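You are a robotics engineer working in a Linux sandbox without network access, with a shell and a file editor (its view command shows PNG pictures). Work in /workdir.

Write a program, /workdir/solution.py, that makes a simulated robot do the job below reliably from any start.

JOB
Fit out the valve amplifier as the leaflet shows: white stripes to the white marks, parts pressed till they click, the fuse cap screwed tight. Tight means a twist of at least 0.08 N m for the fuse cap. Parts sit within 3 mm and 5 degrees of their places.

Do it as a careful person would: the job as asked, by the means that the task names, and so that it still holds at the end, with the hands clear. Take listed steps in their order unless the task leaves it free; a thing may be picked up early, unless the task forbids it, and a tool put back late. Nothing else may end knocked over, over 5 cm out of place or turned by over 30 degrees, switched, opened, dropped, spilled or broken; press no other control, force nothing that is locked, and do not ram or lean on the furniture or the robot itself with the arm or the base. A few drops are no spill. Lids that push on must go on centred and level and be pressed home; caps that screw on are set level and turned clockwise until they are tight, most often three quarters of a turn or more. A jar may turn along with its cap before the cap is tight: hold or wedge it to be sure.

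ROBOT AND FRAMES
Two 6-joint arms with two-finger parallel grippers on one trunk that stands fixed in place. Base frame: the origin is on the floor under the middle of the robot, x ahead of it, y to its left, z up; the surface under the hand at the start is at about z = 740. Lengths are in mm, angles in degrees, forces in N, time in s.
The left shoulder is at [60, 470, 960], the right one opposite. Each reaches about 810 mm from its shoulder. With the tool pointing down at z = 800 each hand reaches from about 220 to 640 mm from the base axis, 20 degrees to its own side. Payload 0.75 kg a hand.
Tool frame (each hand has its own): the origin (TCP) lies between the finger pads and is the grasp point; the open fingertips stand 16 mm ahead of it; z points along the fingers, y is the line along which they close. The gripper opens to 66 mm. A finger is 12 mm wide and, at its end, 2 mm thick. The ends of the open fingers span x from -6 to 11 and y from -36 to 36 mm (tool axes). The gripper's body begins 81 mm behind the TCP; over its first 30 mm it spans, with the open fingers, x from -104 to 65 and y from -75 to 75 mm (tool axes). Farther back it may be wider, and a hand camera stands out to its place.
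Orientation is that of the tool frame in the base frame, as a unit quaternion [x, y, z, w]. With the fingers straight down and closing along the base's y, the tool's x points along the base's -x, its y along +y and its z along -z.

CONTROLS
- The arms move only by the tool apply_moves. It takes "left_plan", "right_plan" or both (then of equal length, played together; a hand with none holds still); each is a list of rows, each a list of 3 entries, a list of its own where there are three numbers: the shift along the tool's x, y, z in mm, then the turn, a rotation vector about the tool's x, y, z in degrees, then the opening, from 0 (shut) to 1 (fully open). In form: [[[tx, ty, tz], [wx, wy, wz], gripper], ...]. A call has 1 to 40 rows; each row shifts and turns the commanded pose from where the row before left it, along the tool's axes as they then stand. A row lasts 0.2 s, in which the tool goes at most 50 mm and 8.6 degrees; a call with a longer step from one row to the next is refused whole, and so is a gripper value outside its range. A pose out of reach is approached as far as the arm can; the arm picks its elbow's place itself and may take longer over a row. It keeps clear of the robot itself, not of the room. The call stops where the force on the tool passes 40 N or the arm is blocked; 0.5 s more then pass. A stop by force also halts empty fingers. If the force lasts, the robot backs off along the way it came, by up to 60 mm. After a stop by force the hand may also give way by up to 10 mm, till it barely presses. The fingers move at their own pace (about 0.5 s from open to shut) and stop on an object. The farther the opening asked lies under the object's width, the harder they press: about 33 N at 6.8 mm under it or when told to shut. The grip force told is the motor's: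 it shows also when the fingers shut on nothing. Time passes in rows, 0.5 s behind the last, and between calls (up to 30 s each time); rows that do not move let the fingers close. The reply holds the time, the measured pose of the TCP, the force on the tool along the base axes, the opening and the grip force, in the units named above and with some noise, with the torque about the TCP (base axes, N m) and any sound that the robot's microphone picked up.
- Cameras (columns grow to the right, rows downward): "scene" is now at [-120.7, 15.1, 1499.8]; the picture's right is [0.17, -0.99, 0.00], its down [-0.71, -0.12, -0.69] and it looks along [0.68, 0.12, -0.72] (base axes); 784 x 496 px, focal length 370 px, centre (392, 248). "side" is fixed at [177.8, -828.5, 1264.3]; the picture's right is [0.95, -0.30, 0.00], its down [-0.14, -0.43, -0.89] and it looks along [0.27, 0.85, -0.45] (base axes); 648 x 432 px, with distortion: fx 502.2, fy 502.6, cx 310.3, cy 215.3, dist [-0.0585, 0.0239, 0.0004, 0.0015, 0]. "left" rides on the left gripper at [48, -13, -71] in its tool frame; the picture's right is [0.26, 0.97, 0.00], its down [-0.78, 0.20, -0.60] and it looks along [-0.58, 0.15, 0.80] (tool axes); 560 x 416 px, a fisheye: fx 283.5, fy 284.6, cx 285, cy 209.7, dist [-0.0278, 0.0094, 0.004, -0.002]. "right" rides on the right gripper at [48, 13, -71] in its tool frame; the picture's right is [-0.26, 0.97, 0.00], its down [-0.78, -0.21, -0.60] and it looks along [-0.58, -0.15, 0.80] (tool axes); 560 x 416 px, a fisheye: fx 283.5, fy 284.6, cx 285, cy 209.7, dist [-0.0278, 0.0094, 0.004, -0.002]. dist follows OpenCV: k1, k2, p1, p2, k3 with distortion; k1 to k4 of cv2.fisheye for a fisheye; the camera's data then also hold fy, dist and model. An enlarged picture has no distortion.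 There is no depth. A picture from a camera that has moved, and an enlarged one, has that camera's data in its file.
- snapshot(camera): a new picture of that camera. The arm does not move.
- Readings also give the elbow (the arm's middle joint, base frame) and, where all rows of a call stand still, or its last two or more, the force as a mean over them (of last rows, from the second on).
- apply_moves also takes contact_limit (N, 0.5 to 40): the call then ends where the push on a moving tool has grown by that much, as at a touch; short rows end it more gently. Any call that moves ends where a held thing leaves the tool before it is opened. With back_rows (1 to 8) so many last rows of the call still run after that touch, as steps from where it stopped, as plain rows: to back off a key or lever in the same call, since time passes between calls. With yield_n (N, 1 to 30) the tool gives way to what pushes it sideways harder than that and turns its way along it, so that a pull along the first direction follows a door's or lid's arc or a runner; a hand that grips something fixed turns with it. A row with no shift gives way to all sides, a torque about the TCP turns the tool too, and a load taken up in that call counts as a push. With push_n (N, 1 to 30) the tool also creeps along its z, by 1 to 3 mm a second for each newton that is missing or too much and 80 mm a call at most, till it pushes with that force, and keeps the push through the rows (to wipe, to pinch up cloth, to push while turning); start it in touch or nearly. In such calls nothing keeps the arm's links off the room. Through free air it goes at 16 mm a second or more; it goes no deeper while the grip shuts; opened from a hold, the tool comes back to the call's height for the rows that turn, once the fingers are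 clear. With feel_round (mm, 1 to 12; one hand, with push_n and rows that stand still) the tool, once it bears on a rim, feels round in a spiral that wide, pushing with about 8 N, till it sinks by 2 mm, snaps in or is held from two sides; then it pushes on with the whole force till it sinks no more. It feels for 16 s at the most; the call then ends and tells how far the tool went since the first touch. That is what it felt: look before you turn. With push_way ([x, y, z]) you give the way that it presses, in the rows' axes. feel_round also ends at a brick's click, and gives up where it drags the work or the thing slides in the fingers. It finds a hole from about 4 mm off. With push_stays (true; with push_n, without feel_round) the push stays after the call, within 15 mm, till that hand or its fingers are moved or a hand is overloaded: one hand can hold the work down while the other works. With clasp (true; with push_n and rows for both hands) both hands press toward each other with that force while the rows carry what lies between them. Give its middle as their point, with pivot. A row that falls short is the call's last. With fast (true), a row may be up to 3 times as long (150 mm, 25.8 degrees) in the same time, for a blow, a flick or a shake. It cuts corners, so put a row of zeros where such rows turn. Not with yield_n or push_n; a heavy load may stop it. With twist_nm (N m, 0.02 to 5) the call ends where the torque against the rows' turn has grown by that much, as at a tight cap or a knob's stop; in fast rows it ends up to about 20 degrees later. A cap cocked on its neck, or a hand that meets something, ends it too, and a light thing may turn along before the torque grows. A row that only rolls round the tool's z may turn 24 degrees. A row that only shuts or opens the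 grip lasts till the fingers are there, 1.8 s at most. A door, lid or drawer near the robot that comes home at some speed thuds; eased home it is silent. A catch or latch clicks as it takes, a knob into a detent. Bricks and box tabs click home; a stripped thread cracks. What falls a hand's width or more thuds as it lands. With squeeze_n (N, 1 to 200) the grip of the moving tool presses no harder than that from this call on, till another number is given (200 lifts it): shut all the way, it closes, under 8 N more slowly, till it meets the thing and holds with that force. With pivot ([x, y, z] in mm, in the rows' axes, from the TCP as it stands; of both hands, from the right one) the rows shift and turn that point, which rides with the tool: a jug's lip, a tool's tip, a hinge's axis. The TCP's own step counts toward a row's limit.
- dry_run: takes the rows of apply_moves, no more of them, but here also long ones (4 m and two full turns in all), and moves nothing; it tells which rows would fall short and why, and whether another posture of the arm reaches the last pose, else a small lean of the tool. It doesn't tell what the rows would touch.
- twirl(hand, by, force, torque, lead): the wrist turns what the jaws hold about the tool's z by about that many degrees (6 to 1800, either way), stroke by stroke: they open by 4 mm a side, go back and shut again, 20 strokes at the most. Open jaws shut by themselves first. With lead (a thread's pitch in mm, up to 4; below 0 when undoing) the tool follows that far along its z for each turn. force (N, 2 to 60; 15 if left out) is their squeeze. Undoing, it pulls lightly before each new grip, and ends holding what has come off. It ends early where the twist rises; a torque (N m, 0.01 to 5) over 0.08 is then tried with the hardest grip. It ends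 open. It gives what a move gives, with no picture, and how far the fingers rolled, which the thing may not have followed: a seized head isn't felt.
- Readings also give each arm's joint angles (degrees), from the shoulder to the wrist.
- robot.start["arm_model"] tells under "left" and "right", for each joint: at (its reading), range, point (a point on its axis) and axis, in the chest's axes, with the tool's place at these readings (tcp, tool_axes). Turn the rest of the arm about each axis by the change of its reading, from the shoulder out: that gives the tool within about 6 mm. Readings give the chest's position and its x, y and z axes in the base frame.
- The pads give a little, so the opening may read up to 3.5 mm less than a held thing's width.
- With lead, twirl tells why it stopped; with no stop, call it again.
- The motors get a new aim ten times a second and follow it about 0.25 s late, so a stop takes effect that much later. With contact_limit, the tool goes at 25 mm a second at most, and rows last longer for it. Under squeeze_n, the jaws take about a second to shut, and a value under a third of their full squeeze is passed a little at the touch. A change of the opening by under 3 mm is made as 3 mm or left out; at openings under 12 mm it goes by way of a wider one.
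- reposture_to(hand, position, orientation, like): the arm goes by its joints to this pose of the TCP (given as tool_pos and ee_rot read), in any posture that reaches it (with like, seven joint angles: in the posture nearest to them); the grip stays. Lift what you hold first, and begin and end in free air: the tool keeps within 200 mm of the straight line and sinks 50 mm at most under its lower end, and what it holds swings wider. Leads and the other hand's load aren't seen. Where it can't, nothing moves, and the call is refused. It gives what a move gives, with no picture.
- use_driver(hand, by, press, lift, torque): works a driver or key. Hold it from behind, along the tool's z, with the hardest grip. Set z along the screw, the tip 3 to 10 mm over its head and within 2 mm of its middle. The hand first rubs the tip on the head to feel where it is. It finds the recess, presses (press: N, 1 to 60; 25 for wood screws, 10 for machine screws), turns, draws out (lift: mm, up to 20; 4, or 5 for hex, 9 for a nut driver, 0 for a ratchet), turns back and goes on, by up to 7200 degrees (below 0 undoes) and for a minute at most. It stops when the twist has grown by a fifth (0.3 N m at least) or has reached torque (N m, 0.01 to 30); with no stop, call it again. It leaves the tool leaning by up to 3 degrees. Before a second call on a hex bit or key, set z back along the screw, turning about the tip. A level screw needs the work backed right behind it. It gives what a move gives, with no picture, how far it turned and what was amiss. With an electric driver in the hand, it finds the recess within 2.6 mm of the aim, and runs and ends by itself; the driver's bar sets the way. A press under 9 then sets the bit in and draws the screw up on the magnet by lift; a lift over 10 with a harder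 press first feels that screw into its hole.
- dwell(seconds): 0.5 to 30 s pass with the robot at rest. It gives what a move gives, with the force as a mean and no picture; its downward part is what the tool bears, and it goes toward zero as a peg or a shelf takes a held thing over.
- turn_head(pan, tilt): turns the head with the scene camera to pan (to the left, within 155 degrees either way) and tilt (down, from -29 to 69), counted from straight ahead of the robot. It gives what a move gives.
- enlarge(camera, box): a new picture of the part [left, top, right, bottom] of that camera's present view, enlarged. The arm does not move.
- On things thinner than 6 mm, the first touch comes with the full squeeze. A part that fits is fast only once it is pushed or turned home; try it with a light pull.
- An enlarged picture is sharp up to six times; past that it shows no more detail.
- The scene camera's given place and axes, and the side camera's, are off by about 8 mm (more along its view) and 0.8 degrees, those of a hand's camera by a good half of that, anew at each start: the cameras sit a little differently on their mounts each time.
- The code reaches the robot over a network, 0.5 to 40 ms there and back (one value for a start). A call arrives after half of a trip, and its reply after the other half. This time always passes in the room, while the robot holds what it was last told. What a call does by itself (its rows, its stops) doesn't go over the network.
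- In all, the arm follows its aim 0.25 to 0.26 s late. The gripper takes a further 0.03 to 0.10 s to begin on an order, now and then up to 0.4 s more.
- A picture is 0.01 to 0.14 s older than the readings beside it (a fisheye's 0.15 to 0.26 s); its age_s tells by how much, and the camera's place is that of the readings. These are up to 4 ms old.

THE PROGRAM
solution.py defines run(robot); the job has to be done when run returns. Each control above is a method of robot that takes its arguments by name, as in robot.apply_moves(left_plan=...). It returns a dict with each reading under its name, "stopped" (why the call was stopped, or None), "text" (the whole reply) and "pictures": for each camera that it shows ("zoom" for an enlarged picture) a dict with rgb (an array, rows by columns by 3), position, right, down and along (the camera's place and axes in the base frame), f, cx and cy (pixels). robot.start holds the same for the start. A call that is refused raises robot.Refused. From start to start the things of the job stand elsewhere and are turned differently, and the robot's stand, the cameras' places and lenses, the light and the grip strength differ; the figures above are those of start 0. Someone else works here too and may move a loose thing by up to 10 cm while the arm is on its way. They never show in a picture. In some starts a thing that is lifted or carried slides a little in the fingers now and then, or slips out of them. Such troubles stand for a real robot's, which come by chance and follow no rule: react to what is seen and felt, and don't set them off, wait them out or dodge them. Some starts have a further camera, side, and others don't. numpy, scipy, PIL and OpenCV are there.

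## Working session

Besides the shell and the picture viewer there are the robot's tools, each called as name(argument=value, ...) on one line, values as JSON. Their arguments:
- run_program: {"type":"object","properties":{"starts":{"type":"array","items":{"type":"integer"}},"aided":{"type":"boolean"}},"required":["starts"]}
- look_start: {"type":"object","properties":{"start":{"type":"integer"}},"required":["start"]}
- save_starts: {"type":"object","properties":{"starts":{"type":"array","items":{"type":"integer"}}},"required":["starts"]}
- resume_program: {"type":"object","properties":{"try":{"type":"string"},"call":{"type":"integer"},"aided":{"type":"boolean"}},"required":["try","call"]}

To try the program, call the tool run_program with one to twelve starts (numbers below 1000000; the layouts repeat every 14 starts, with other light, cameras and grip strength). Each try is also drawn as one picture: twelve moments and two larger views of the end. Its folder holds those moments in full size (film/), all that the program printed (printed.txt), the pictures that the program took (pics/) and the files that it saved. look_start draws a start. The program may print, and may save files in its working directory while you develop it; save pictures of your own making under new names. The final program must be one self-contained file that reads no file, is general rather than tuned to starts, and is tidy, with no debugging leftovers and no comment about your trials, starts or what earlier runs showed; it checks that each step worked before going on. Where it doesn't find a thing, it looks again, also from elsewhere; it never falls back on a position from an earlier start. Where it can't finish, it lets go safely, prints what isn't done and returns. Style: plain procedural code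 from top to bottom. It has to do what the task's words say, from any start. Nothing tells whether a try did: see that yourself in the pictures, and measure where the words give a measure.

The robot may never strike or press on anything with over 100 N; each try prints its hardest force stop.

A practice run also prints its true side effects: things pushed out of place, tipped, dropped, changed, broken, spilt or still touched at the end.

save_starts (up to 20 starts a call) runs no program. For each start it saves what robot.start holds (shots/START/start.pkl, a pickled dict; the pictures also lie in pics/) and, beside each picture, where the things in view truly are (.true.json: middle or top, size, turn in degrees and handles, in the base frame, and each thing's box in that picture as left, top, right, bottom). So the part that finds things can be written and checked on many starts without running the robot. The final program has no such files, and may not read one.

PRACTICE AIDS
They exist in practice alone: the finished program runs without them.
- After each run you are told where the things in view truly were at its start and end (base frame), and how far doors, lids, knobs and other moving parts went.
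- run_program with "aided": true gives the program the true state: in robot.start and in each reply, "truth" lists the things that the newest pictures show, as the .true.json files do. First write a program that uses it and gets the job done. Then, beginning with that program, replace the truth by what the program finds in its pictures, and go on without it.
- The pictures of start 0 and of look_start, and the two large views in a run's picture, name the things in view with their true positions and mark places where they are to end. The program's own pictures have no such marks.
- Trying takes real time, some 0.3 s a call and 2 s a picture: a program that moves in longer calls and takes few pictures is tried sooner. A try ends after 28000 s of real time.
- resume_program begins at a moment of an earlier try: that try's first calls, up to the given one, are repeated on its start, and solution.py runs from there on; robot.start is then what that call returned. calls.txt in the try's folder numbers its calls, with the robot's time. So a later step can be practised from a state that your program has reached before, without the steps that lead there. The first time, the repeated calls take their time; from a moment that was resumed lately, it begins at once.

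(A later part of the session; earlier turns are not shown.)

```bash
cd /workdir; cat src/45_look.py src/65_start.py src/75_pick.py
```

```text
# ---------------------------------------------------------------------------------------------
# Looking, and calibrating the arms and cameras on the chassis and the fingers
# ---------------------------------------------------------------------------------------------
def told_pose(picture):
    u, _, vt = np.linalg.svd(np.column_stack([picture["right"], picture["down"], picture["along"]]))
    return frame(picture["position"], u @ vt)


def camera_pose(camera):
    return state.head if camera == "scene" else tool(camera) @ arms[camera].mount


def hand_solids(hand, T, width):
    return placed(T, PALM[hand] + finger_solids(width))


def look(camera, points):
    """An enlarged picture that takes in the points."""
    lens = state.lenses[camera]
    q = carry(inv(camera_pose(camera)), points)
    if camera == "scene":
        flat = q[:, :2] / np.maximum(q[:, 2:], 1)
    else:
        off_axis = np.arctan2(norm(q[:, :2], axis=1), q[:, 2])[:, None]
        flat = unit(q[:, :2]) * off_axis * (1 + lens["dist"][0] * off_axis ** 2)
    size = np.array(lens["rgb"].shape[1::-1])
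    pixels = np.clip(flat * lens["f"] + [lens["cx"], lens["cy"]], 0, size)
    shape = size if camera == "scene" else np.array([400, 400])
    half = shape / 2 * np.clip((np.ptp(pixels, axis=0) / shape).max(), 1 / 6, 1)
    middle = np.clip((pixels.min(0) + pixels.max(0)) / 2, half, size - half)
    box = np.round(np.r_[middle - half, middle + half]).astype(int).tolist()
    view = view_of(state.robot.enlarge(camera=camera, box=box)["pictures"]["zoom"], camera_pose(camera))
    for hand, arm in arms.items():
        solids = hand_solids(hand, tool(hand), arm.width)
        view.covers += solids[-2:] if hand == camera else solids + forearm_solids(hand, joints(hand))
    return view


def forearm_solids(hand, q):
    frames = links(hand, q)
    return placed(frames[2] @ ry(90), [FOREARM_SOLID]) + placed(frames[1], [UPPER_ARM_SOLID])


FOREARM_SOLID, UPPER_ARM_SOLID = drum(38, -30, FOREARM + 30), drum(45, 0, UPPER_ARM)


def ball(centre, radius):
    return centre + radius * np.vstack([np.eye(3), -np.eye(3)])


def camera_sighting(view, outline, T, slide, swing, tries):
    """The camera's pose in the frame of a known thing that is about at T, with weights for it."""
    scale = np.array([slide] * 3 + [swing] * 3)
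    found = fit([view], outline, T, freedom(view.camera, scale[:3], scale[3:]), tries)
    again = fit([view], outline, found.pose, freedom(view.camera, 3 * scale[:3], 3 * scale[3:]), 0)
    doubt = again.spread * np.outer(3 * scale, 3 * scale) + np.diag([0.3] * 3 + [0.08] * 3) ** 2
    return Record(camera=inv(again.pose) @ view.camera, score=again.score, support=again.support,
                  weights=np.linalg.cholesky(np.linalg.inv(doubt)).T)


def solve_calibration():
    """The joints' offsets, the cameras' mounts and the chassis' place that agree best with the sightings."""
    spread = np.r_[np.tile([1.2, 1, 1, 3, 2.5, 2.5, 0.06, 3.5, 3.5, 6, 0.45, 0.45, 0.45], 2), 30, 30, 5]

    def unpack(x):
        x = x * spread
        mounts = {hand: MOUNT[hand] @ turned(x[13 * i + 10:13 * i + 13], x[13 * i + 7:13 * i + 10])
                  for i, hand in enumerate(HANDS)}
        return dict(zip(HANDS, (x[:7], x[13:20]))), mounts, state.first_chassis @ turned([0, 0, x[28]], [*x[26:28], 0])

    def misfit(x):
        offsets, mounts, chassis = unpack(x)
        rows = [x]
        for hand, motors, seen in state.sightings:
            camera = mounts[hand]
            if motors is not None:
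                camera = inv(chassis) @ forward(hand, true_joints(hand, motors, offsets[hand])) @ camera
            miss = inv(seen.camera) @ camera
            rows.append(seen.weights @ np.r_[miss[:3, 3], turn_of(miss)])
        return np.concatenate(rows)

    result = least_squares(misfit, state.calibration, loss="soft_l1", f_scale=2, ftol=1e-4)
    state.calibration = result.x
    offsets, mounts, world.chassis = unpack(result.x)
    for hand, arm in arms.items():
        arm.offsets, arm.mount = offsets[hand], mounts[hand]
    return norm(result.fun[len(spread):].reshape(-1, 6), axis=1)


# ---------------------------------------------------------------------------------------------
# Getting the lie of the land
# ---------------------------------------------------------------------------------------------
FOOTPRINT = np.array([(x, y, 0) for x in (-152, 152) for y in (-100, 100)], float)


def begin(robot):
    state.robot, state.heard, state.lenses = robot, "", robot.start["pictures"]
    world.fitted, world.loose, world.refuted = [], [], []
    for hand in HANDS:
        arms[hand] = Record(offsets=np.zeros(7), mount=MOUNT[hand], trim=np.zeros((2, 6)), opening=OPENING, load=None)
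    note(robot.start)
    for hand in HANDS:
        reset_aim(hand)
    follow({hand: paced(hand, [joints(hand), HOME[hand]]) for hand in HANDS})
    note(robot.turn_head(pan=2, tilt=47))
    state.head = told_pose(robot.snapshot(camera="scene")["pictures"]["scene"])


def largest_patch(mask):
    """The pixels of the largest patch in a mask."""
    count, labels, sizes, _ = cv2.connectedComponentsWithStats(mask.astype(np.uint8))
    if count < 2:
        raise Trouble("a thing is not in view")
    return np.argwhere(labels == 1 + sizes[1:, 4].argmax())[:, ::-1]


def way_to_go(T, goal):
    return norm(carry(goal, FOOTPRINT) - carry(T, FOOTPRINT), axis=1).max()


def chassis_view(camera, T, points=FOOTPRINT * 1.15):
    view = look(camera, carry(T, points))
    view.covers += [solid for part in world.fitted for solid in placed(T, solids_of(part))]
    return view


def find_chassis():
    """Find the chassis anywhere on the table with the scene camera."""
    view = look("scene", np.array([(x, y, DECK) for x in (230, 760) for y in (-170, 280)]))
    r, g, b = view.rgb.transpose(2, 0, 1)
    red = ((r > 1.7 * g) & (r > 1.7 * b) & (r > 60) & (g < 1.35 * b + 8)).astype(np.uint8)
    red = cv2.morphologyEx(cv2.morphologyEx(red, cv2.MORPH_OPEN, disc(1)), cv2.MORPH_CLOSE, disc(4))
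    (x, y), _, turn = cv2.minAreaRect(on_level(view, largest_patch(red), DECK)[:, :2].astype(np.float32))
    view, found = look("scene", ball(np.array([x + 15, y, DECK]), 210)[[0, 1, 3, 4]]), []
    covers = view.covers
    for T in [shift(x + 15, y, DECK) @ rz(turn + quarter) for quarter in (0, 90, 180, 270)]:
        view.covers = covers + [solid for part in world.fitted for solid in placed(T, solids_of(part))]
        found.append(fit([view], chassis_outline, T, freedom(T, (10, 10, 0), (0, 0, 2)), 4, 2))
    best = max(found, key=lambda f: f.support)
    if best.score < 0.3:
        raise Trouble("the chassis is not in view")
    world.chassis = best.pose
    return view


def check_chassis():
    """Look where the chassis is now; tell by how much it has moved."""
    before = world.chassis
    found = fit([chassis_view("scene", before)], chassis_outline, before, freedom(before, (6, 6, 0), (0, 0, 2)), 4)
    world.chassis = found.pose
    if found.score < 0.4:
        park(*HANDS)
        find_chassis()
    return way_to_go(before, world.chassis)


def aimed(hand, point, tilt, roll, side):
    """The tool's pose at a point, leaning away from the shoulder."""
    return shift(*point) @ rz(heading(point - SHOULDER[hand])) @ ry(-tilt) @ rx(side) @ DOWN @ rz(roll)


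def calibrate():
    """Find the joints' offsets and the cameras' places from pictures of the fingers and the chassis."""
    first = camera_sighting(find_chassis(), chassis_outline, world.chassis, 8, 0.7, 4)
    state.first_chassis, state.sightings, state.calibration = world.chassis, [], np.zeros(29)
    for hand in HANDS:
        for opening in (30, OPENING):
            edges = finger_edges(grip(hand, opening))
            view = look(hand, carry(tool(hand), [(10, -48, 16), (10, 48, 16), (-20, 0, -20), (22, 0, 16)]))
            view.covers = []
            state.sightings.append((hand, None, camera_sighting(view, lambda eye: edges, tool(hand), 4.5, 0.4, 8)))
            solve_calibration()
        for tilt, roll, side, far in ((25, 0, 0, 170), (25, 130, 0, 190), (50, 20, 25, 190), (15, -130, 0, 190),
                                      (40, -30, -30, 150)):
            T = aimed(hand, world.chassis[:3, 3] - [30, SIDE[hand] * 30, 0], tilt, roll, side) @ shift(-25, 0, -far)
            inward = unit(SHOULDER[hand] - T[:3, 3]) * [1, 1, 0]
            postures = posture(hand, np.array([shift(*inward * d) @ T for d in range(0, 300, 10)]))
            for q in postures[postures[:, 4] > 10][:1]:
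                follow({hand: paced(hand, [joints(hand), q])}, 2)
                seen = camera_sighting(chassis_view(hand, world.chassis), chassis_outline, world.chassis, 8, 2.5, 6)
                if seen.score > 0.45:
                    state.sightings.append((hand, arms[hand].motors, seen))
                misfits = solve_calibration()
        follow({hand: paced(hand, [joints(hand), HOME[hand]])})
    seen = camera_sighting(chassis_view("scene", world.chassis), chassis_outline, world.chassis, 8, 0.7, 4)
    if seen.score < 0.4 or way_to_go(inv(first.camera), inv(seen.camera)) > 5 or len(misfits) < 11:
        raise Trouble("the chassis did not stay in view")
    state.head = world.chassis @ seen.camera


def wanted_kinds():
    return [job.kind for job in JOBS if job not in world.fitted]


def survey():
    """Look the whole table over for the trays, the leaflet and the parts that are still to be fitted."""
    park(*HANDS)
    tiles = [look("scene", np.array([(x, y, LYING) for x in xs for y in ys]))
             for xs in ((240, 540), (510, 830)) for ys in ((200, 570), (-130, 240), (-470, -90))]
    tiles[0].covers += chassis_solids()
    plan = plan_view(tiles, (220, -520), (860, 620))
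    find_trays(plan)
    paper = on_level(plan, largest_patch(cv2.erode(colours(plan)["pale"], disc(4)) > 0.5)[::5], TABLE)
    world.backdrop = []
    if paper[:, 0].min() > 680:
        world.backdrop = [hull(np.vstack([paper, paper + [150, 0, 0], paper + [150, 0, 300], paper + [60, 0, 300]]) - 6 * X)]
    world.loose = find_parts(plan, wanted_kinds())
    map_room()


def search(kind):
    """Look for a part that the scene camera does not show with the hands' cameras, patch by patch."""
    side = 1 if kind.pins or kind is SCREEN else -1
    patches = [(x, side * y) for y in (230, 430, 0, -230, -430) for x in (620, 380)]
    for x, y in patches:
        hand = "left" if y > 0 else "right"
        spots = np.array([aimed(hand, np.array([x, y, LYING]), tilt, roll, 0) @ shift(-25, 0, -250)
                          for tilt in range(0, 60, 10) for roll in (0, 180)])
        spots = np.array([along(C[:3, 3], [x, y, LYING] - C[:3, 3], C[:3, 0]) for C in spots @ arms[hand].mount])
        postures = posture(hand, spots @ inv(arms[hand].mount))
        cost = strain(postures) + (spots[:, 2, 2] + 1) * 10
        if not np.isfinite(cost.min()):
            continue
        park(OTHER[hand])
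        travel(hand, postures[cost.argmin()], 2)
        view = look(hand, ball(np.array([x, y, LYING]), 170)[[0, 1, 3, 4]])
        view.covers += chassis_solids() + [solids_of(part)[0] for part in world.loose]
        world.loose += find_parts(plan_view([view], (x - 180, y - 170), (x + 180, y + 170)), [kind])
        if any(part.kind is kind for part in world.loose):
            return map_room()
    world.refuted = []
    raise Trouble(f"the {kind.name} is not to be seen")


# ---------------------------------------------------------------------------------------------
# Picking parts up, looking them over, passing them on and setting them down
# ---------------------------------------------------------------------------------------------
def part_view(camera, kind, T, border):
    return look(camera, ball(middle_of(kind, T), np.hypot(kind.radius, kind.height / 2) + border))


def flipped(kind, T):
    return T @ shift(z=kind.height) @ ry(180)


def stripe_turn(view, kind, T):
    """By how much a part at T has to be turned about its axis to match the white stripe in the view."""
    turns = np.arange(0, 360, 0.5)
    out, side = np.column_stack([sin(turns), -cos(turns), 0 * turns]), np.column_stack([cos(turns), sin(turns), 0 * turns])
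    if kind.pins:
        (radius, _), (_, neck), *_ = kind.profile
        middles = np.array([(radius + 0.3) * out + z * Z for z in np.linspace(0.25, 0.75, 7) * neck])
        half, facing = 1.5, (unit(carry(inv(T), view.camera[:3, 3]) - middles[3]) * out).sum(1) > 0.35
    else:
        middles = np.array([r * out + (kind.height + 0.2) * Z for r in np.linspace(0.35, 0.8, 7) * kind.radius])
        half, facing = 1., True
    shares = np.array([-1.6, -0.6, 0, 0.6, 1.6])[:, None, None, None]
    points = carry(T, middles + shares * half * side)
    light = np.log(sample(view.rgb, project(view, points)).min(-1) + 15)
    steps = np.median([light[1:4].min(0) - light[[0, 4]].max(0), light[[1, 3]].sum(0) - light[[0, 4]].sum(0)], axis=1)
    seen = facing & ~hidden(points[2, 3], view.camera[:3, 3], view.covers, 0.5) & inside(view, project(view, points[2, 3]))
    best = np.argmax(steps[0] * seen)
    near = (np.arange(-16, 17) + best) % len(turns)
    weights = np.maximum(steps[1][near] - 0.5 * steps[1][best], 1e-9)
    return turns[best] + 0.5 * np.arange(-16, 17) @ weights / weights.sum(), steps[0][best] * seen[best]


def look_closely(hand, part):
    """Measure a loose part's pose with the hand's camera."""
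    kind = part.kind
    view = part_view(hand, kind, part.pose, 22)
    view.covers += chassis_solids() + [solids_of(other)[0] for other in world.loose if other is not part]
    guesses = [part.pose] + [flipped(kind, part.pose)] * (part.stance == "lying" and kind is not SCREEN)
    found = max((fit([view], kind.outline, T, leeway(kind, part.stance, T, 6, 3), 5) for T in guesses),
                key=lambda f: f.score * paint_score(view, kind, f.pose) ** 0.5)
    turn, clarity = stripe_turn(view, kind, found.pose) if kind in KNOBS else (0, 1)
    if found.score < 0.3 or clarity < 0.25:
        world.loose.remove(part)
        world.refuted.append(part)
        raise Trouble(f"the {kind.name} is not where it was")
    part.pose = found.pose @ rz(turn)


def load_leeway(T, slide=3, swing=5):
    """How a part may shift in the fingers of a tool at T."""
    return freedom(T @ shift(*PAD), (slide, 0.5, slide), (0.8, swing, 0.8))


def measure_load(hand, view, slide=3, swing=5):
    load, T = arms[hand].load, tool(hand)
    found = fit([view], load.kind.outline, T @ load.pose, load_leeway(T, slide, swing), 4)
    load.pose = inv(T) @ found.pose
    return found.score


def close_on(hand, kind, T, width):
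    """Shut the fingers on the part at T, which brings it into line with them; it is then the hand's load."""
    if not width - 6 < grip(hand, 0) < width + 2.5:
        return False
    pose = inv(tool(hand)) @ T
    middle = pose[:3, 3] + pose[:3, 2] * ((PAD - pose[:3, 3]) @ pose[:3, 2])
    if kind is COVER:
        square = np.cross(pose[:3, 0], Y * np.sign(pose[1, 0]))
    else:
        square = np.cross(pose[:3, 2], pose[:3, 2] * [1, 0, 1])
    pose = shift(*middle * [1, 0, 1]) @ turned(np.degrees(square)) @ shift(*-middle) @ pose
    arms[hand].load = Record(kind=kind, pose=pose, width=arms[hand].width)
    return True


def approach(hand, T):
    """A posture from which the hand's camera sees the place of a grasp at T."""
    for back, up in ((65, 0), (45, 25), (25, 40), (40, 0), (25, 0)):
        q = posture(hand, shift(z=up) @ T @ shift(z=-back), 2)
        if np.abs(q - posture(hand, T, 0)).max() < 60:
            return q
    raise Trouble("a place is out of reach")


def pick_up(parts, choose):
    """Pick up the part that is easiest to get; choose(hand, part) tells the ways of doing so."""
    option = best_pick(parts, choose)
    if not option:
        raise Trouble(f"there is no grasp on the {parts[0].kind.name}")
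    hand, part = option.hand, option.part
    park(OTHER[hand])
    for _ in range(3):
        arms[hand].opening = OPENING
        travel(hand, approach(hand, part.pose @ option.hold), 2)
        look_closely(hand, part)
        option = best_pick([part], lambda taker, _: choose(hand, part) if taker == hand else [])
        if not option:
            raise Trouble(f"there is no grasp on the {part.kind.name}")
        goal = part.pose @ option.hold
        if np.abs(posture(hand, goal) - joints(hand)).max() < 45 and norm(turn_of(inv(tool(hand)) @ goal)) < 25:
            break
    else:
        travel(hand, approach(hand, goal))
    arms[hand].opening = option.opening
    straight(hand, goal @ shift(z=-24))
    straight(hand, goal, 5)
    settle_at(hand, goal, PAD, 1, 3)
    world.loose.remove(part)
    map_room()
    if not close_on(hand, part.kind, part.pose, option.width):
        grip(hand, option.opening)
        straight(hand, goal @ shift(z=-24))
        raise Trouble(f"the grasp on the {part.kind.name} missed")
    straight(hand, shift(z=30) @ goal, 6)
    check_hold(hand)
    return option


def check_hold(hand):
    if arms[hand].width < arms[hand].load.width - 6 or arms[hand].width < 1:
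        name, arms[hand].load = arms[hand].load.kind.name, None
        raise Trouble(f"the {name} slipped out of the hand")


def show(hand, point, facing):
    """Hold a point of the load up with a direction of it (both in the tool's frame) towards the scene camera."""
    eye, arm = state.head[:3, 3], arms[hand]
    places = [(x, -SIDE[hand] * y, z) for x in (260, 360) for y in (90, 220) for z in (1000, 1100)]
    poses = np.array([along(place, eye - place, Z) @ rz(spin) for place in np.array(places) for spin in range(0, 360, 15)])
    poses = poses @ inv(along(point, facing, np.roll(facing, 1) + 0.1))
    q = posture(hand, poses)
    cost = strain(q) + np.nan_to_num(np.abs(q - joints(hand)).max(1)) / 40 + norm(poses[:, :3, 3] - eye, axis=1) / 150
    other = arm_solids(OTHER[hand], joints(OTHER[hand]), OPENING)
    for i in np.argsort(cost)[:min(40, np.isfinite(cost).sum())]:
        points = arm_points(hand, q[i], arm.width, arm.load)
        if (clearance(points[None])[0] >= 20 and gap(points, other) > 40 and points[:-len(FOREARM_POINTS), 0].min() > 80
                and not hidden(ball(carry(poses[i], point), 20), eye, forearm_solids(hand, q[i]) + other).any()):
            travel(hand, q[i], 2)
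            T = tool(hand) @ arm.load.pose
            view = part_view("scene", arm.load.kind, T, 12)
            found = fit([view], arm.load.kind.outline, T, freedom(frame(carry(T, Z * 20)), (3, 3, 3), (1.5, 1.5, 1.5)), 4)
            return view, found.pose
    raise Trouble("the part can't be shown to the camera")


def find_stripe(hand, bearings):
    """Turn the held valve's pose about its axis till its stripe is right; bearings: the sides to look at."""
    load = arms[hand].load
    for bearing in bearings:
        view, T = show(hand, carry(load.pose, 10 * Z), bearing)
        turn, clarity = stripe_turn(view, load.kind, T)
        if clarity > 0.45:
            load.pose = load.pose @ rz(turn)
            return True
    return False


def end_is_closed(view, T):
    """Whether the upper end of the screen at T is evenly lit, as the inside of a tube is not."""
    points = carry(T, np.vstack([ring_points(r, SCREEN.height, 24) for r in (3, 6, 9, 12, 14)]))
    light = np.log(sample(view.rgb, project(view, points)).mean(-1) + 10)
    return np.ptp(np.percentile(light, (5, 95))) < 0.1


def look_over(hand):
    """Find out just how a long part lies in the hand that picked it up."""
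    load = arms[hand].load
    view = part_view(hand, load.kind, tool(hand) @ load.pose, 12)
    if measure_load(hand, view) < 0.2:
        raise Trouble(f"the {load.kind.name} is not to be seen in the hand")
    axis = load.pose[:3, 2]
    ahead = unit(Z - axis * axis[2])
    if load.kind.pins:
        turn, clarity = stripe_turn(view, load.kind, tool(hand) @ load.pose)
        if clarity > 0.45:
            load.pose = load.pose @ rz(turn)
        elif not find_stripe(hand, [cos(a) * ahead + sin(a) * Y for a in (60, -60, 0, 100, -100)]):
            raise Trouble(f"the stripe of the {load.kind.name} is not to be seen")
    if load.kind is SCREEN:
        view, T = show(hand, carry(load.pose, Z * SCREEN.height), unit(axis + 0.7 * ahead))
        if not end_is_closed(view, T):
            load.pose = flipped(SCREEN, load.pose)


def hand_over(giver, plan):
    """Pass the load to the other hand."""
    taker, load = OTHER[giver], arms[giver].load
    travel(giver, posture(giver, plan.pose))
    T = tool(giver) @ load.pose
    arms[taker].opening = plan.opening
    travel(taker, posture(taker, T @ shift(z=55) @ plan.hold, 0), 2)
    check_hold(giver)
    T = tool(giver) @ load.pose
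    found = fit([part_view(taker, load.kind, T, 15)], load.kind.outline, T,
                freedom(T @ shift(z=load.kind.height / 2), (3, 3, 2), (1.5, 1.5, 0)), 4)
    T = found.pose if found.score > 0.25 else T
    straight(taker, T @ plan.hold, 6)
    settle_at(taker, T @ plan.hold, PAD, 1, 3)
    if not close_on(taker, load.kind, T, plan.width):
        grip(taker, plan.opening)
        straight(taker, T @ shift(z=55) @ plan.hold)
        raise Trouble(f"the {load.kind.name} was not taken over")
    arms[giver].load = None
    grip(giver, load.width + 14)
    straight(giver, tool(giver) @ shift(z=-60), 12, 0)
    park(giver)
    return taker


def set_down(hand, job=None, keep_off=()):
    """Set the load down clear of some solids, and if for a job, where it is easy to take for that."""
    load = arms[hand].load
    rest = best_rest(hand, job, keep_off)
    goal = rest @ inv(load.pose)
    travel(hand, posture(hand, shift(z=25) @ goal, 0))
    straight(hand, shift(z=3) @ goal, 6)
    straight(hand, shift(z=-1.5) @ goal, 2)
    arms[hand].load = None
    world.loose.append(Record(kind=load.kind, stance="lying" if load.kind in LONG else "standing", pose=rest, score=1))
    grip(hand, load.width + 13)
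    withdraw(hand)
    map_room()


def make_room(parts, choose):
    """Move a neighbour away that makes it hard to pick up any of the parts."""
    option = best_pick(parts, choose)
    cost = option.cost if option else 45
    distance = lambda other: min(norm(other.pose[:3, 3] - part.pose[:3, 3]) for part in parts)
    for other in sorted(world.loose, key=distance) if cost > 12 else ():
        if other.kind not in (FUSE, parts[0].kind) and distance(other) < 220:
            freed = best_pick(parts, choose, other)
            if freed and freed.cost < cost - 5 and best_pick([other], picks_to_move):
                hand = pick_up([other], picks_to_move).hand
                return set_down(hand, keep_off=[drum(170, TABLE, DECK, freed.part.pose[:2, 3])])
```

```bash
cd /workdir; for s in 13 2; do echo == $s; awk '/JOB 2/{p=1} p' runs/020_start$s/out.txt | cut -c1-260 | head -60; done
```

```text
== 13
 256.7 #156 ======== JOB 2 fuse cap
 256.7 #156 CHECKPOINT job 2
 256.7 #156 make_room []  cpu 0.1
 260.2 #158   fit v37 right <genexpr> score 0.57 sup 26 moved [-1.  -0.8 -1.8  0.   0.   0. ]
 265.8 #162 close_on ['right', np.float64(26.0)] (True, 24.3) cpu 0.0
 267.7 #163 pick_up [] ('fuse cap', 'right', 'z15 t-0 turn90', 'cost 0.3', True, array([ 541.7, -266.8,  746.2]), 'q', array([22.7, 45.5, 70.1, -0.1, 64.5, 22.9])) cpu 0.6
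 267.7 #163 CHECKPOINT taken
 273.9 #165   fit v38 right measure_load score 0.79 sup 27 moved [ 0.2  0.  -1.8  0.2  1.3 -0. ]
 273.9 #165   fit v38 right chassis_seen score 0.79 sup 177 moved [ 0.4 -1.2  0.8 -0.3 -0.1  0.1]
 273.9 #165 line_up ['right'] ('z16 t-1 turn90', 'q', array([  63.8,   31.8,   81.8,    0.2,   66.3, -118.1])) cpu 0.5
 281.4 #171 bear_down ['right', 12] (array([-0.2, -0.2, 12.2,  0.1,  0.1,  0.3]), 'F', array([0.8, 1.2, 3.3]), 'w', 24.2) cpu 0.0
 283.1 #172 bear_down ['right', 4] (array([ 0.2,  0.2,  5.8,  0.2, -0.2,  0. ]), 'F', array([ 0.1,  1.4, 10.9]), 'w', 24.2) cpu 0.0
 284.0 #173 bear_down ['right', np.float64(5.7)] (array([ 0.2,  0.3,  5.9,  0.2, -0.1,  0.1]), 'F', array([ 4.9, 11.5, -3.6]), 'w', 24.2) cpu 0.0
 284.0 #173 press_home ['right'] True cpu 0.0
 286.5 #176   fit v39 right seat_error score 0.77 sup 37 moved [-0.1 -0.6  8.2  0.3  0.7 -0. ]
 286.5 #176 seat_error ['right'] 8.24 cpu 0.1
 286.5 #177 TRUE END fuse cap foot [ 0.2 -0.1  5.5] yaw 134.00 tilt 0
 298.1 #180   fit v40 left chassis_seen score 0.80 sup 154 moved [-0.6 -0.3 -0.5 -0.3  0.3  0. ]
 387.4 #213   TEXT apply_moves stopped in row 11 (left hand): the held thing left the tool; the commanded pose is now the measured one stopped in row 11 (left hand): the held thing left the tool; the commanded pose is now the measured one
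 391.0 #214 TROUBLE a move was stopped (stopped in row 11 (left hand): the held thing left the tool; the commanded pose is now the measured one) in ['run', 'run', 'persist', 'tighten', 'play']
 391.0 #214 PRINT Trouble: a move was stopped (stopped in row 11 (left hand): the held thing left the tool; the commanded pose is now the measured one).
 400.8 #219   fit v41 scene check_chassis score 0.86 sup 524 moved [ 2.7 -4.1 -0.  -0.   0.  -2. ]
 400.8 #219 check_chassis [] (np.float64(11.2), array([390. ,  32.6, 788. ,   0. ,   0. , 179.8])) cpu 0.4
 400.8 #225 survey 11s 12 of 12 capacit/l85(610,-222) capacit/l79(583,-184) black k/s77(457,-328) brown-b/l41(583,402) large v/l63(537,529) large v/l57(544,343) screen/l84(485,438) screen/l74(326,455) small v/l68(729,317) small v/l58(715,173) grey kn/s75(346,-
 419.6 #227   fit v48 left chassis_seen score 0.81 sup 156 moved [-0.4 -0.5 -0.4 -0.3  0.3 -0. ]
 435.2 #233   TEXT apply_moves stopped in row 9 (left hand): the held thing left the tool; the commanded pose is now the measured one stopped in row 9 (left hand): the held thing left the tool; the commanded pose is now the measured one
 438.4 #234 TROUBLE a move was stopped (stopped in row 9 (left hand): the held thing left the tool; the commanded pose is now the measured one) in ['run', 'run', 'persist', 'tighten', 'play']
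 438.4 #234 PRINT Trouble: a move was stopped (stopped in row 9 (left hand): the held thing left the tool; the commanded pose is now the measured one).
 446.6 #239   fit v49 scene check_chassis score 0.83 sup 522 moved [ 4.8 -7.2  0.  -0.  -0.  -3.5]
 446.6 #239 check_chassis [] (np.float64(19.8), array([385.2,  39.8, 788. ,   0. ,   0. , 176.3])) cpu 0.3
 446.6 #245 survey 10s 12 of 12 capacit/l85(610,-222) capacit/l79(583,-184) black k/s77(457,-328) brown-b/l41(583,402) large v/l63(537,529) large v/l58(546,344) screen/l84(485,438) screen/l73(375,397) small v/l68(729,317) small v/l58(715,173) grey kn/s75(346,-
 464.9 #247   fit v56 left chassis_seen score 0.79 sup 149 moved [-0.4 -0.9 -0.2 -0.3  0.3  0. ]
 487.4 #256   TEXT apply_moves stopped in row 3 (left hand): the held thing left the tool; the commanded pose is now the measured one stopped in row 3 (left hand): the held thing left the tool; the commanded pose is now the measured one
 489.3 #257 TROUBLE a move was stopped (stopped in row 3 (left hand): the held thing left the tool; the commanded pose is now the measured one) in ['run', 'run', 'persist', 'tighten', 'play']
 489.3 #257 PRINT Trouble: a move was stopped (stopped in row 3 (left hand): the held thing left the tool; the commanded pose is now the measured one).
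 497.5 #262   fit v57 scene check_chassis score 0.88 sup 524 moved [ 0.1  0.  -0.  -0.  -0.   0. ]
 497.5 #262 check_chassis [] (np.float64(0.3), array([385.1,  39.8, 788. ,   0. ,   0. , 176.4])) cpu 0.4
 497.5 #268 survey 11s 12 of 12 capacit/l85(610,-222) capacit/l79(583,-184) black k/s77(457,-328) brown-b/l41(583,402) large v/l65(537,529) large v/l57(544,343) screen/l84(485,438) screen/l74(326,455) small v/l68(729,317) small v/l56(709,172) grey kn/s75(346,-
 516.6 #270   fit v64 left chassis_seen score 0.80 sup 148 moved [-0.5 -0.6 -0.  -0.3  0.4 -0. ]
 532.6 #276   TEXT apply_moves stopped in row 1 (left hand): the held thing left the tool; the commanded pose is now the measured one stopped in row 1 (left hand): the held thing left the tool; the commanded pose is now the measured one
 534.2 #277 TROUBLE a move was stopped (stopped in row 1 (left hand): the held thing left the tool; the commanded pose is now the measured one) in ['run', 'run', 'persist', 'tighten', 'play']
 534.2 #277 PRINT Trouble: a move was stopped (stopped in row 1 (left hand): the held thing left the tool; the commanded pose is now the measured one).
 542.0 #282   fit v65 scene check_chassis score 0.89 sup 525 moved [ 0.2 -0.3 -0.   0.   0.  -0.2]
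 542.0 #282 check_chassis [] (np.float64(0.9), array([384.9,  40.1, 788. ,   0. ,   0. , 176.2])) cpu 0.4
 542.0 #288 survey 11s 12 of 12 capacit/l85(610,-222) capacit/l79(583,-184) black k/s77(457,-328) brown-b/l41(583,402) large v/l63(537,529) large v/l57(544,343) screen/l84(436,380) screen/l73(326,455) small v/l68(729,317) small v/l59(715,173) grey kn/s74(346,-
 561.1 #290   fit v72 left chassis_seen score 0.80 sup 154 moved [-0.5 -0.6 -0.3 -0.3  0.3  0. ]
 578.6 #298   TEXT apply_moves stopped in row 9 (left hand): the held thing left the tool; the commanded pose is now the measured one stopped in row 9 (left hand): the held thing left the tool; the commanded pose is now the measured one
 581.7 #299 TROUBLE a move was stopped (stopped in row 9 (left hand): the held thing left the tool; the commanded pose is now the measured one) in ['run', 'run', 'persist', 'tighten', 'play']
 581.7 #299 PRINT Trouble: a move was stopped (stopped in row 9 (left hand): the held thing left the tool; the commanded pose is now the measured one).
 589.1 #304   fit v73 scene check_chassis score 0.86 sup 515 moved [-0.8  5.3 -0.  -0.  -0.   2.5]
 589.1 #304 check_chassis [] (np.float64(12.8), array([385.4,  34.8, 788. ,   0. ,   0. , 178.6])) cpu 0.4
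 589.1 #310 survey 11s 12 of 12 capacit/l85(610,-222) capacit/l79(583,-184) black k/s77(457,-328) brown-b/l41(583,402) large v/l64(538,530) large v/l58(544,343) screen/l84(485,438) screen/l73(375,397) small v/l68(729,317) small v/l57(715,173) grey kn/s75(346,-
 607.7 #312   fit v80 left chassis_seen score 0.80 sup 154 moved [-0.7 -0.5 -0.5 -0.3  0.3 -0. ]
 623.4 #318   TEXT apply_moves stopped in row 2 (left hand): the held thing left the tool; the commanded pose is now the measured one stopped in row 2 (left hand): the held thing left the tool; the commanded pose is now the measured one
 625.1 #319 TROUBLE a move was stopped (stopped in row 2 (left hand): the held thing left the tool; the commanded pose is now the measured one) in ['run', 'run', 'persist', 'tighten', 'play']
 625.1 #319 PRINT Trouble: a move was stopped (stopped in row 2 (left hand): the held thing left the tool; the commanded pose is now the measured one).
 625.1 #319 TROUBLE a step failed again and again in ['_run_code', '<module>', 'run', 'run', 'run', 'persist']
 625.1 #319 CRASH Traceback (most recent call last):
  File "solution.py", line 2357, in run
    try: body(Proxy(robot))
== 2
 213.2 #122 ======== JOB 2 fuse cap
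 213.2 #122 CHECKPOINT job 2
 213.2 #122 make_room []  cpu 0.2
 217.2 #124   fit v37 right <genexpr> score 0.63 sup 29 moved [1.7 1.1 2.1 0.  0.  0. ]
 223.6 #129 close_on ['right', np.float64(26.0)] (True, 24.8) cpu 0.0
 225.4 #130 pick_up [] ('fuse cap', 'right', 'z15 t-0 turn-30', 'cost 0.3', True, array([ 520.7, -335.5,  750.2]), 'q', array([ 16. ,  36.5,  86.6,   0.1,  56.9, 136.1])) cpu 0.7
 225.4 #130 CHECKPOINT taken
 231.4 #132   fit v38 right measure_load score 0.70 sup 26 moved [-0.2  0.  -1.6 -1.7  1.4 -0. ]
 231.4 #132   fit v38 right chassis_seen score 0.85 sup 100 moved [-0.6  0.9 -0.5  0.3  0.4 -0. ]
 231.4 #132 line_up ['right'] ('z17 t2 turn-30', 'q', array([64.2, 33. , 79.9, -0.3, 67.2,  5.5])) cpu 0.4
 236.1 #135 bear_down ['right', 12] (array([ 0. ,  0.1, 12.6, -0.1, -0. ,  0.2]), 'F', array([0.9, 1.5, 3.6]), 'w', 24.8) cpu 0.0
 237.8 #136 bear_down ['right', 4] (array([ 0.2,  0.4,  6.1, -0. ,  0.1, -0.2]), 'F', array([ 0. , -0.1,  9.6]), 'w', 24.6) cpu 0.0
 238.8 #137 bear_down ['right', np.float64(6.0)] (array([ 0.3,  0.5,  6.2,  0.3, -0.1, -0. ]), 'F', array([-2.5, -5.5,  2.3]), 'w', 24.4) cpu 0.0
 238.8 #137 press_home ['right'] True cpu 0.0
 241.0 #140   fit v39 right seat_error score 0.64 sup 29 moved [ 0.   1.3  5.7  0.7 -0.8 -0. ]
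 241.0 #140 seat_error ['right'] 5.67 cpu 0.1
 241.0 #141 TRUE END fuse cap foot [-0.  -0.9  6.5] yaw 9.00 tilt 0
 251.0 #144   fit v40 left chassis_seen score 0.81 sup 153 moved [ 0.2 -0.9  0.1 -0.1  0.5  0. ]
 343.9 #181   TEXT apply_moves stopped in row 11 (left hand): the held thing left the tool; the commanded pose is now the measured one stopped in row 11 (left hand): the held thing left the tool; the commanded pose is now the measured one
 347.3 #182 TROUBLE a move was stopped (stopped in row 11 (left hand): the held thing left the tool; the commanded pose is now the measured one) in ['run', 'run', 'persist', 'tighten', 'play']
 347.3 #182 PRINT Trouble: a move was stopped (stopped in row 11 (left hand): the held thing left the tool; the commanded pose is now the measured one).
 356.9 #187   fit v41 scene check_chassis score 0.86 sup 529 moved [ 2.6 -3.7  0.  -0.   0.  -1.8]
 356.9 #187 check_chassis [] (np.float64(10.4), array([389.1,  32.2, 788. ,   0. ,   0. , 177.3])) cpu 0.4
 356.9 #193 survey 10s 12 of 12 capacit/l69(676,-178) capacit/l69(608,-257) black k/s78(494,-253) brown-b/l49(762,422) large v/l64(603,408) large v/l57(556,218) screen/l72(352,343) screen/l66(419,361) small v/l62(539,422) small v/l57(693,342) grey kn/s73(279,-
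 374.8 #195   fit v48 left chassis_seen score 0.81 sup 146 moved [ 0.  -1.2  0.2 -0.2  0.5  0.1]
 391.3 #202   TEXT apply_moves stopped in row 2 (left hand): the held thing left the tool; the commanded pose is now the measured one stopped in row 2 (left hand): the held thing left the tool; the commanded pose is now the measured one
 393.1 #203 TROUBLE a move was stopped (stopped in row 2 (left hand): the held thing left the tool; the commanded pose is now the measured one) in ['run', 'run', 'persist', 'tighten', 'play']
 393.1 #203 PRINT Trouble: a move was stopped (stopped in row 2 (left hand): the held thing left the tool; the commanded pose is now the measured one).
 401.0 #208   fit v49 scene check_chassis score 0.89 sup 527 moved [ 0.1 -0.2 -0.  -0.   0.  -0.1]
 401.0 #208 check_chassis [] (np.float64(0.4), array([389. ,  32.4, 788. ,   0. ,   0. , 177.3])) cpu 0.4
 401.0 #214 survey 10s 12 of 12 capacit/l69(608,-257) capacit/l69(676,-178) black k/s78(494,-253) brown-b/l49(765,424) large v/l62(603,408) large v/l57(556,218) screen/l72(375,271) screen/l63(491,372) small v/l63(539,422) small v/l57(692,342) grey kn/s73(279,-
 418.8 #216   fit v56 left chassis_seen score 0.81 sup 151 moved [ 0.2 -1.   0.  -0.1  0.4  0.1]
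 435.8 #223   TEXT apply_moves stopped in row 10 (left hand): the held thing left the tool; the commanded pose is now the measured one stopped in row 10 (left hand): the held thing left the tool; the commanded pose is now the measured one
 439.4 #224 TROUBLE a move was stopped (stopped in row 10 (left hand): the held thing left the tool; the commanded pose is now the measured one) in ['run', 'run', 'persist', 'tighten', 'play']
 439.4 #224 PRINT Trouble: a move was stopped (stopped in row 10 (left hand): the held thing left the tool; the commanded pose is now the measured one).
 446.7 #229   fit v57 scene check_chassis score 0.87 sup 523 moved [-1.   5.  -0.   0.  -0.   2.3]
 446.7 #229 check_chassis [] (np.float64(12.3), array([389.8,  27.3, 788. ,   0. ,   0. , 179.6])) cpu 0.4
 446.7 #235 survey 11s 12 of 12 capacit/l69(608,-257) capacit/l69(676,-178) black k/s78(494,-253) brown-b/l48(761,422) large v/l63(603,408) large v/l57(556,218) screen/l72(354,344) screen/l64(416,359) small v/l63(539,422) small v/l57(693,342) grey kn/s73(279,-
 465.5 #237   fit v64 left chassis_seen score 0.81 sup 148 moved [ 0.  -0.7  0.  -0.1  0.5  0.1]
 478.4 #242   TEXT apply_moves stopped in row 10 (left hand): the held thing left the tool; the commanded pose is now the measured one stopped in row 10 (left hand): the held thing left the tool; the commanded pose is now the measured one
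 481.8 #243 TROUBLE a move was stopped (stopped in row 10 (left hand): the held thing left the tool; the commanded pose is now the measured one) in ['run', 'run', 'persist', 'tighten', 'play']
 481.8 #243 PRINT Trouble: a move was stopped (stopped in row 10 (left hand): the held thing left the tool; the commanded pose is now the measured one).
 489.1 #248   fit v65 scene check_chassis score 0.89 sup 527 moved [-0.  0.  0.  0. -0.  0.]
 489.1 #248 check_chassis [] (np.float64(0.1), array([389.8,  27.3, 788. ,   0. ,   0. , 179.6])) cpu 0.4
 489.1 #254 survey 11s 12 of 12 capacit/l69(608,-257) capacit/l69(676,-178) black k/s78(494,-253) brown-b/l48(762,422) large v/l63(602,408) large v/l56(556,218) screen/l72(374,270) screen/l66(494,374) small v/l63(539,422) small v/l56(692,342) grey kn/s73(279,-
 508.4 #256   fit v72 left chassis_seen score 0.81 sup 146 moved [-0.1 -0.7 -0.2 -0.1  0.5 -0.1]
 524.5 #262   TEXT apply_moves stopped in row 8 (left hand): the held thing left the tool; the commanded pose is now the measured one stopped in row 8 (left hand): the held thing left the tool; the commanded pose is now the measured one
 527.7 #263 TROUBLE a move was stopped (stopped in row 8 (left hand): the held thing left the tool; the commanded pose is now the measured one) in ['run', 'run', 'persist', 'tighten', 'play']
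 527.7 #263 PRINT Trouble: a move was stopped (stopped in row 8 (left hand): the held thing left the tool; the commanded pose is now the measured one).
 535.3 #268   fit v73 scene check_chassis score 0.87 sup 524 moved [-0.6  5.   0.   0.   0.   2.3]
 535.3 #268 check_chassis [] (np.float64(11.9), array([ 390.4,   22.2,  788. ,   -0. ,   -0. , -178.1])) cpu 0.4
 535.3 #274 survey 11s 12 of 12 capacit/l70(608,-257) capacit/l69(676,-178) black k/s78(494,-253) brown-b/l50(765,424) large v/l64(602,408) large v/l57(556,218) screen/l73(375,271) screen/l64(491,372) small v/l63(539,422) small v/l56(693,342) grey kn/s73(279,-
 554.1 #276   fit v80 left chassis_seen score 0.81 sup 148 moved [-0.1 -0.9  0.3 -0.1  0.5  0. ]
 570.7 #283   TEXT apply_moves stopped in row 1 (left hand): the held thing left the tool; the commanded pose is now the measured one stopped in row 1 (left hand): the held thing left the tool; the commanded pose is now the measured one
 572.6 #284 TROUBLE a move was stopped (stopped in row 1 (left hand): the held thing left the tool; the commanded pose is now the measured one) in ['run', 'run', 'persist', 'tighten', 'play']
 572.6 #284 PRINT Trouble: a move was stopped (stopped in row 1 (left hand): the held thing left the tool; the commanded pose is now the measured one).
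 572.6 #284 TROUBLE a step failed again and again in ['_run_code', '<module>', 'run', 'run', 'run', 'persist']
 572.6 #284 CRASH Traceback (most recent call last):
  File "solution.py", line 2357, in run
    try: body(Proxy(robot))
```

```bash
cd /workdir; ls runs/020_start13 runs/020_start13/film | head -80; sed -n 178,216p runs/020_start13/calls.txt | cut -c1-200; ls dev; 
```

```text
runs/020_start13:
calls.txt
ck0076.pkl
ck0082.pkl
ck0130.pkl
ck0137.pkl
ck0156.pkl
ck0163.pkl
film
film.png
out.txt
pics
printed.txt
solution.py
survey0044.jpg
survey0076.jpg
survey0225.jpg
survey0245.jpg
survey0268.jpg
survey0288.jpg
survey0310.jpg
v

runs/020_start13/film:
00_0s.png
01_20s.png
02_43s.png
03_71s.png
04_109s.png
05_154s.png
06_194s.png
07_231s.png
08_287s.png
09_362s.png
10_473s.png
11_625s.png
178 292.3 s apply_moves
179 298.1 s apply_moves
180 298.2 s enlarge
181 306.5 s apply_moves
182 308.7 s apply_moves
183 309.6 s apply_moves
184 310.5 s apply_moves
185 311.7 s apply_moves
186 314.4 s apply_moves
187 317.1 s apply_moves
188 319.9 s apply_moves
189 322.6 s apply_moves
190 323.6 s apply_moves
191 331.9 s apply_moves
192 332.9 s apply_moves
193 334.2 s apply_moves
194 336.9 s apply_moves
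195 339.7 s apply_moves
196 342.4 s apply_moves
197 345.1 s apply_moves
198 346.1 s apply_moves
199 354.4 s apply_moves
200 355.4 s apply_moves
201 356.5 s apply_moves
202 359.2 s apply_moves
203 362.2 s apply_moves
204 364.9 s apply_moves
205 367.6 s apply_moves
206 368.6 s apply_moves
207 376.9 s apply_moves
208 377.8 s apply_moves
209 379.2 s apply_moves
210 381.9 s apply_moves
211 384.6 s apply_moves
212 387.4 s apply_moves
213 390.3 s apply_moves
214 391.0 s reposture_to
215 392.0 s apply_moves
216 392.7 s apply_moves
all.py
build.sh
dv.py
e1.py
e2.py
e3.py
e4.py
e5.py
e6.py
e7.py
kin.py
lib0.py
mock.py
mont.py
mv0.py
mv1.py
off.py
sub.py
sv.py
tr.py
wrap.py
x0.py
x1.py
y1.py
y2.py
y3.py
```

```bash
cd /workdir; cat dev/sub.py; cat dev/sv.py | head -40; cat dev/off.py; cat dev/y3.py | head -60
```

```text
def sub(p,a,b):
    p='/workdir/'+p; s=open(p).read(); assert a in s,(p,a); assert s.count(a)==1,('many',p,a); open(p,'w').write(s.replace(a,b))
def redef(p,name,new):
    import re
    p='/workdir/'+p; s=open(p).read(); m=re.search(r'^def %s\(.*?(?=^\S|\Z)'%name,s,re.S|re.M)
    m=re.compile(r'^def %s\(.*\n(?:(?:[ \t].*)?\n)*'%name,re.M).search(s); assert m,name
    tail='\n\n' if m.end()<len(s) else ''
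    open(p,'w').write(s[:m.start()]+((new.strip('\n')+'\n'+tail) if new.strip() else '')+s[m.end():])
# usage: sv.py run:start:ids ... [w=400] [c=4] [raw]
import sys,glob,pickle,numpy as np,cv2,os
w,c,raw,ims=400,4,False,[]
class U(pickle.Unpickler):
    def persistent_load(s,n): return n
for a in sys.argv[1:]:
    if a.startswith('w='): w=int(a[2:])
    elif a.startswith('c='): c=int(a[2:])
    elif a=='raw': raw=not raw
    else:
        r,s,ids=a.split(':'); d=glob.glob('/workdir/runs/%s_start%s'%(r,s))[0]
        for part in ids.split(','):
            lo,*hi=map(int,part.split('-'))
            for i in range(lo,(hi or [lo])[0]+1):
                p='%s/v/%03d'%(d,i)
                if not os.path.exists(p+'.pkl'): continue
                if os.path.exists(p+'.jpg') and not raw: im=cv2.imread(p+'.jpg')
                else: im=cv2.imdecode(U(open(p+'.pkl','rb')).load()['png'],1)[...,::-1].copy(); cv2.putText(im,str(i),(4,16),0,.55,(0,255,255),1)
                h,ww=im.shape[:2]
                if ww>h: im=im[:,(ww-h)//2:(ww+h)//2] if 'wide' not in os.environ else im
                ims.append(im)
ims=[cv2.resize(i,(w,int(i.shape[0]*w/i.shape[1])),interpolation=cv2.INTER_AREA) for i in ims]
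H=max(i.shape[0] for i in ims); c=min(c,len(ims)); M=np.zeros((H*((len(ims)+c-1)//c),w*c,3),np.uint8)
for k,i in enumerate(ims): M[k//c*H:k//c*H+i.shape[0],k%c*w:k%c*w+w]=i
cv2.imwrite('/workdir/view/a.png',M)
import sys; sys.path.insert(0,'/workdir')
import glob as _g
for _f in sorted(_g.glob('/workdir/src/*.py'))+['/workdir/dev/wrap.py']: exec(compile(open(_f).read(),_f,'exec'))
import glob, json
from PIL import Image
DEV.out=sys.stdout; print=builtins.print; fit=_fit; find_parts=_find_parts
def getview(run,i):
    D=undump('%s/v/%03d.pkl'%(rundir(run),i)); v=view_of(dict(rgb=cv2.imdecode(D['png'],1),f=D['f'],cx=D['centre'][0]+.5,cy=D['centre'][1]+.5),D['camera']); v.covers=D['covers']; v.D=D; return v
def rundir(r): return r if '/' in r else glob.glob('/workdir/runs/%s_start%s'%tuple(r.split(':')))[0]
def sheet(ims,out='/workdir/view/a.png',cols=3,w=None):
    if w: ims=[cv2.resize(i,(w,int(i.shape[0]*w/i.shape[1])),interpolation=cv2.INTER_AREA) for i in ims]
    H=max(i.shape[0] for i in ims);W=max(i.shape[1] for i in ims);cols=min(cols,len(ims))
    M=np.zeros((H*((len(ims)+cols-1)//cols),W*cols,3),np.uint8)
    for k,i in enumerate(ims): M[(k//cols)*H:(k//cols)*H+i.shape[0],(k%cols)*W:(k%cols)*W+i.shape[1]]=i
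    Image.fromarray(M).save(out)
@session
def run(robot):
    begin(robot); log([j['range'] for j in robot.start['arm_model']['left']['joints']] if 'joints' in robot.start['arm_model']['left'] else robot.start['arm_model']['left'])
    hand='left'; HIGHEST[1]=75; LOWEST[4]=-30
    for q in ([0,50,30,0,20,90],[0,66,30,0,20,90],[0,68,30,0,20,90],[0,69,30,0,20,90],[0,70,30,0,20,90],[0,71,30,0,20,90],[0,60,20,0,20,90],[0,60,15,0,20,90],[0,60,30,0,8,90],[0,60,30,0,4,90],[0,60,30,0,-4,90],[0,60,30,0,-14,90],[0,50,30,0,20,90]):
        q=np.array(q,float)
        try: follow({hand:paced(hand,[joints(hand),q])},2)
        except Trouble: pass
        log(q,joints(hand),posture(hand,arms[hand].aim,-5))
```

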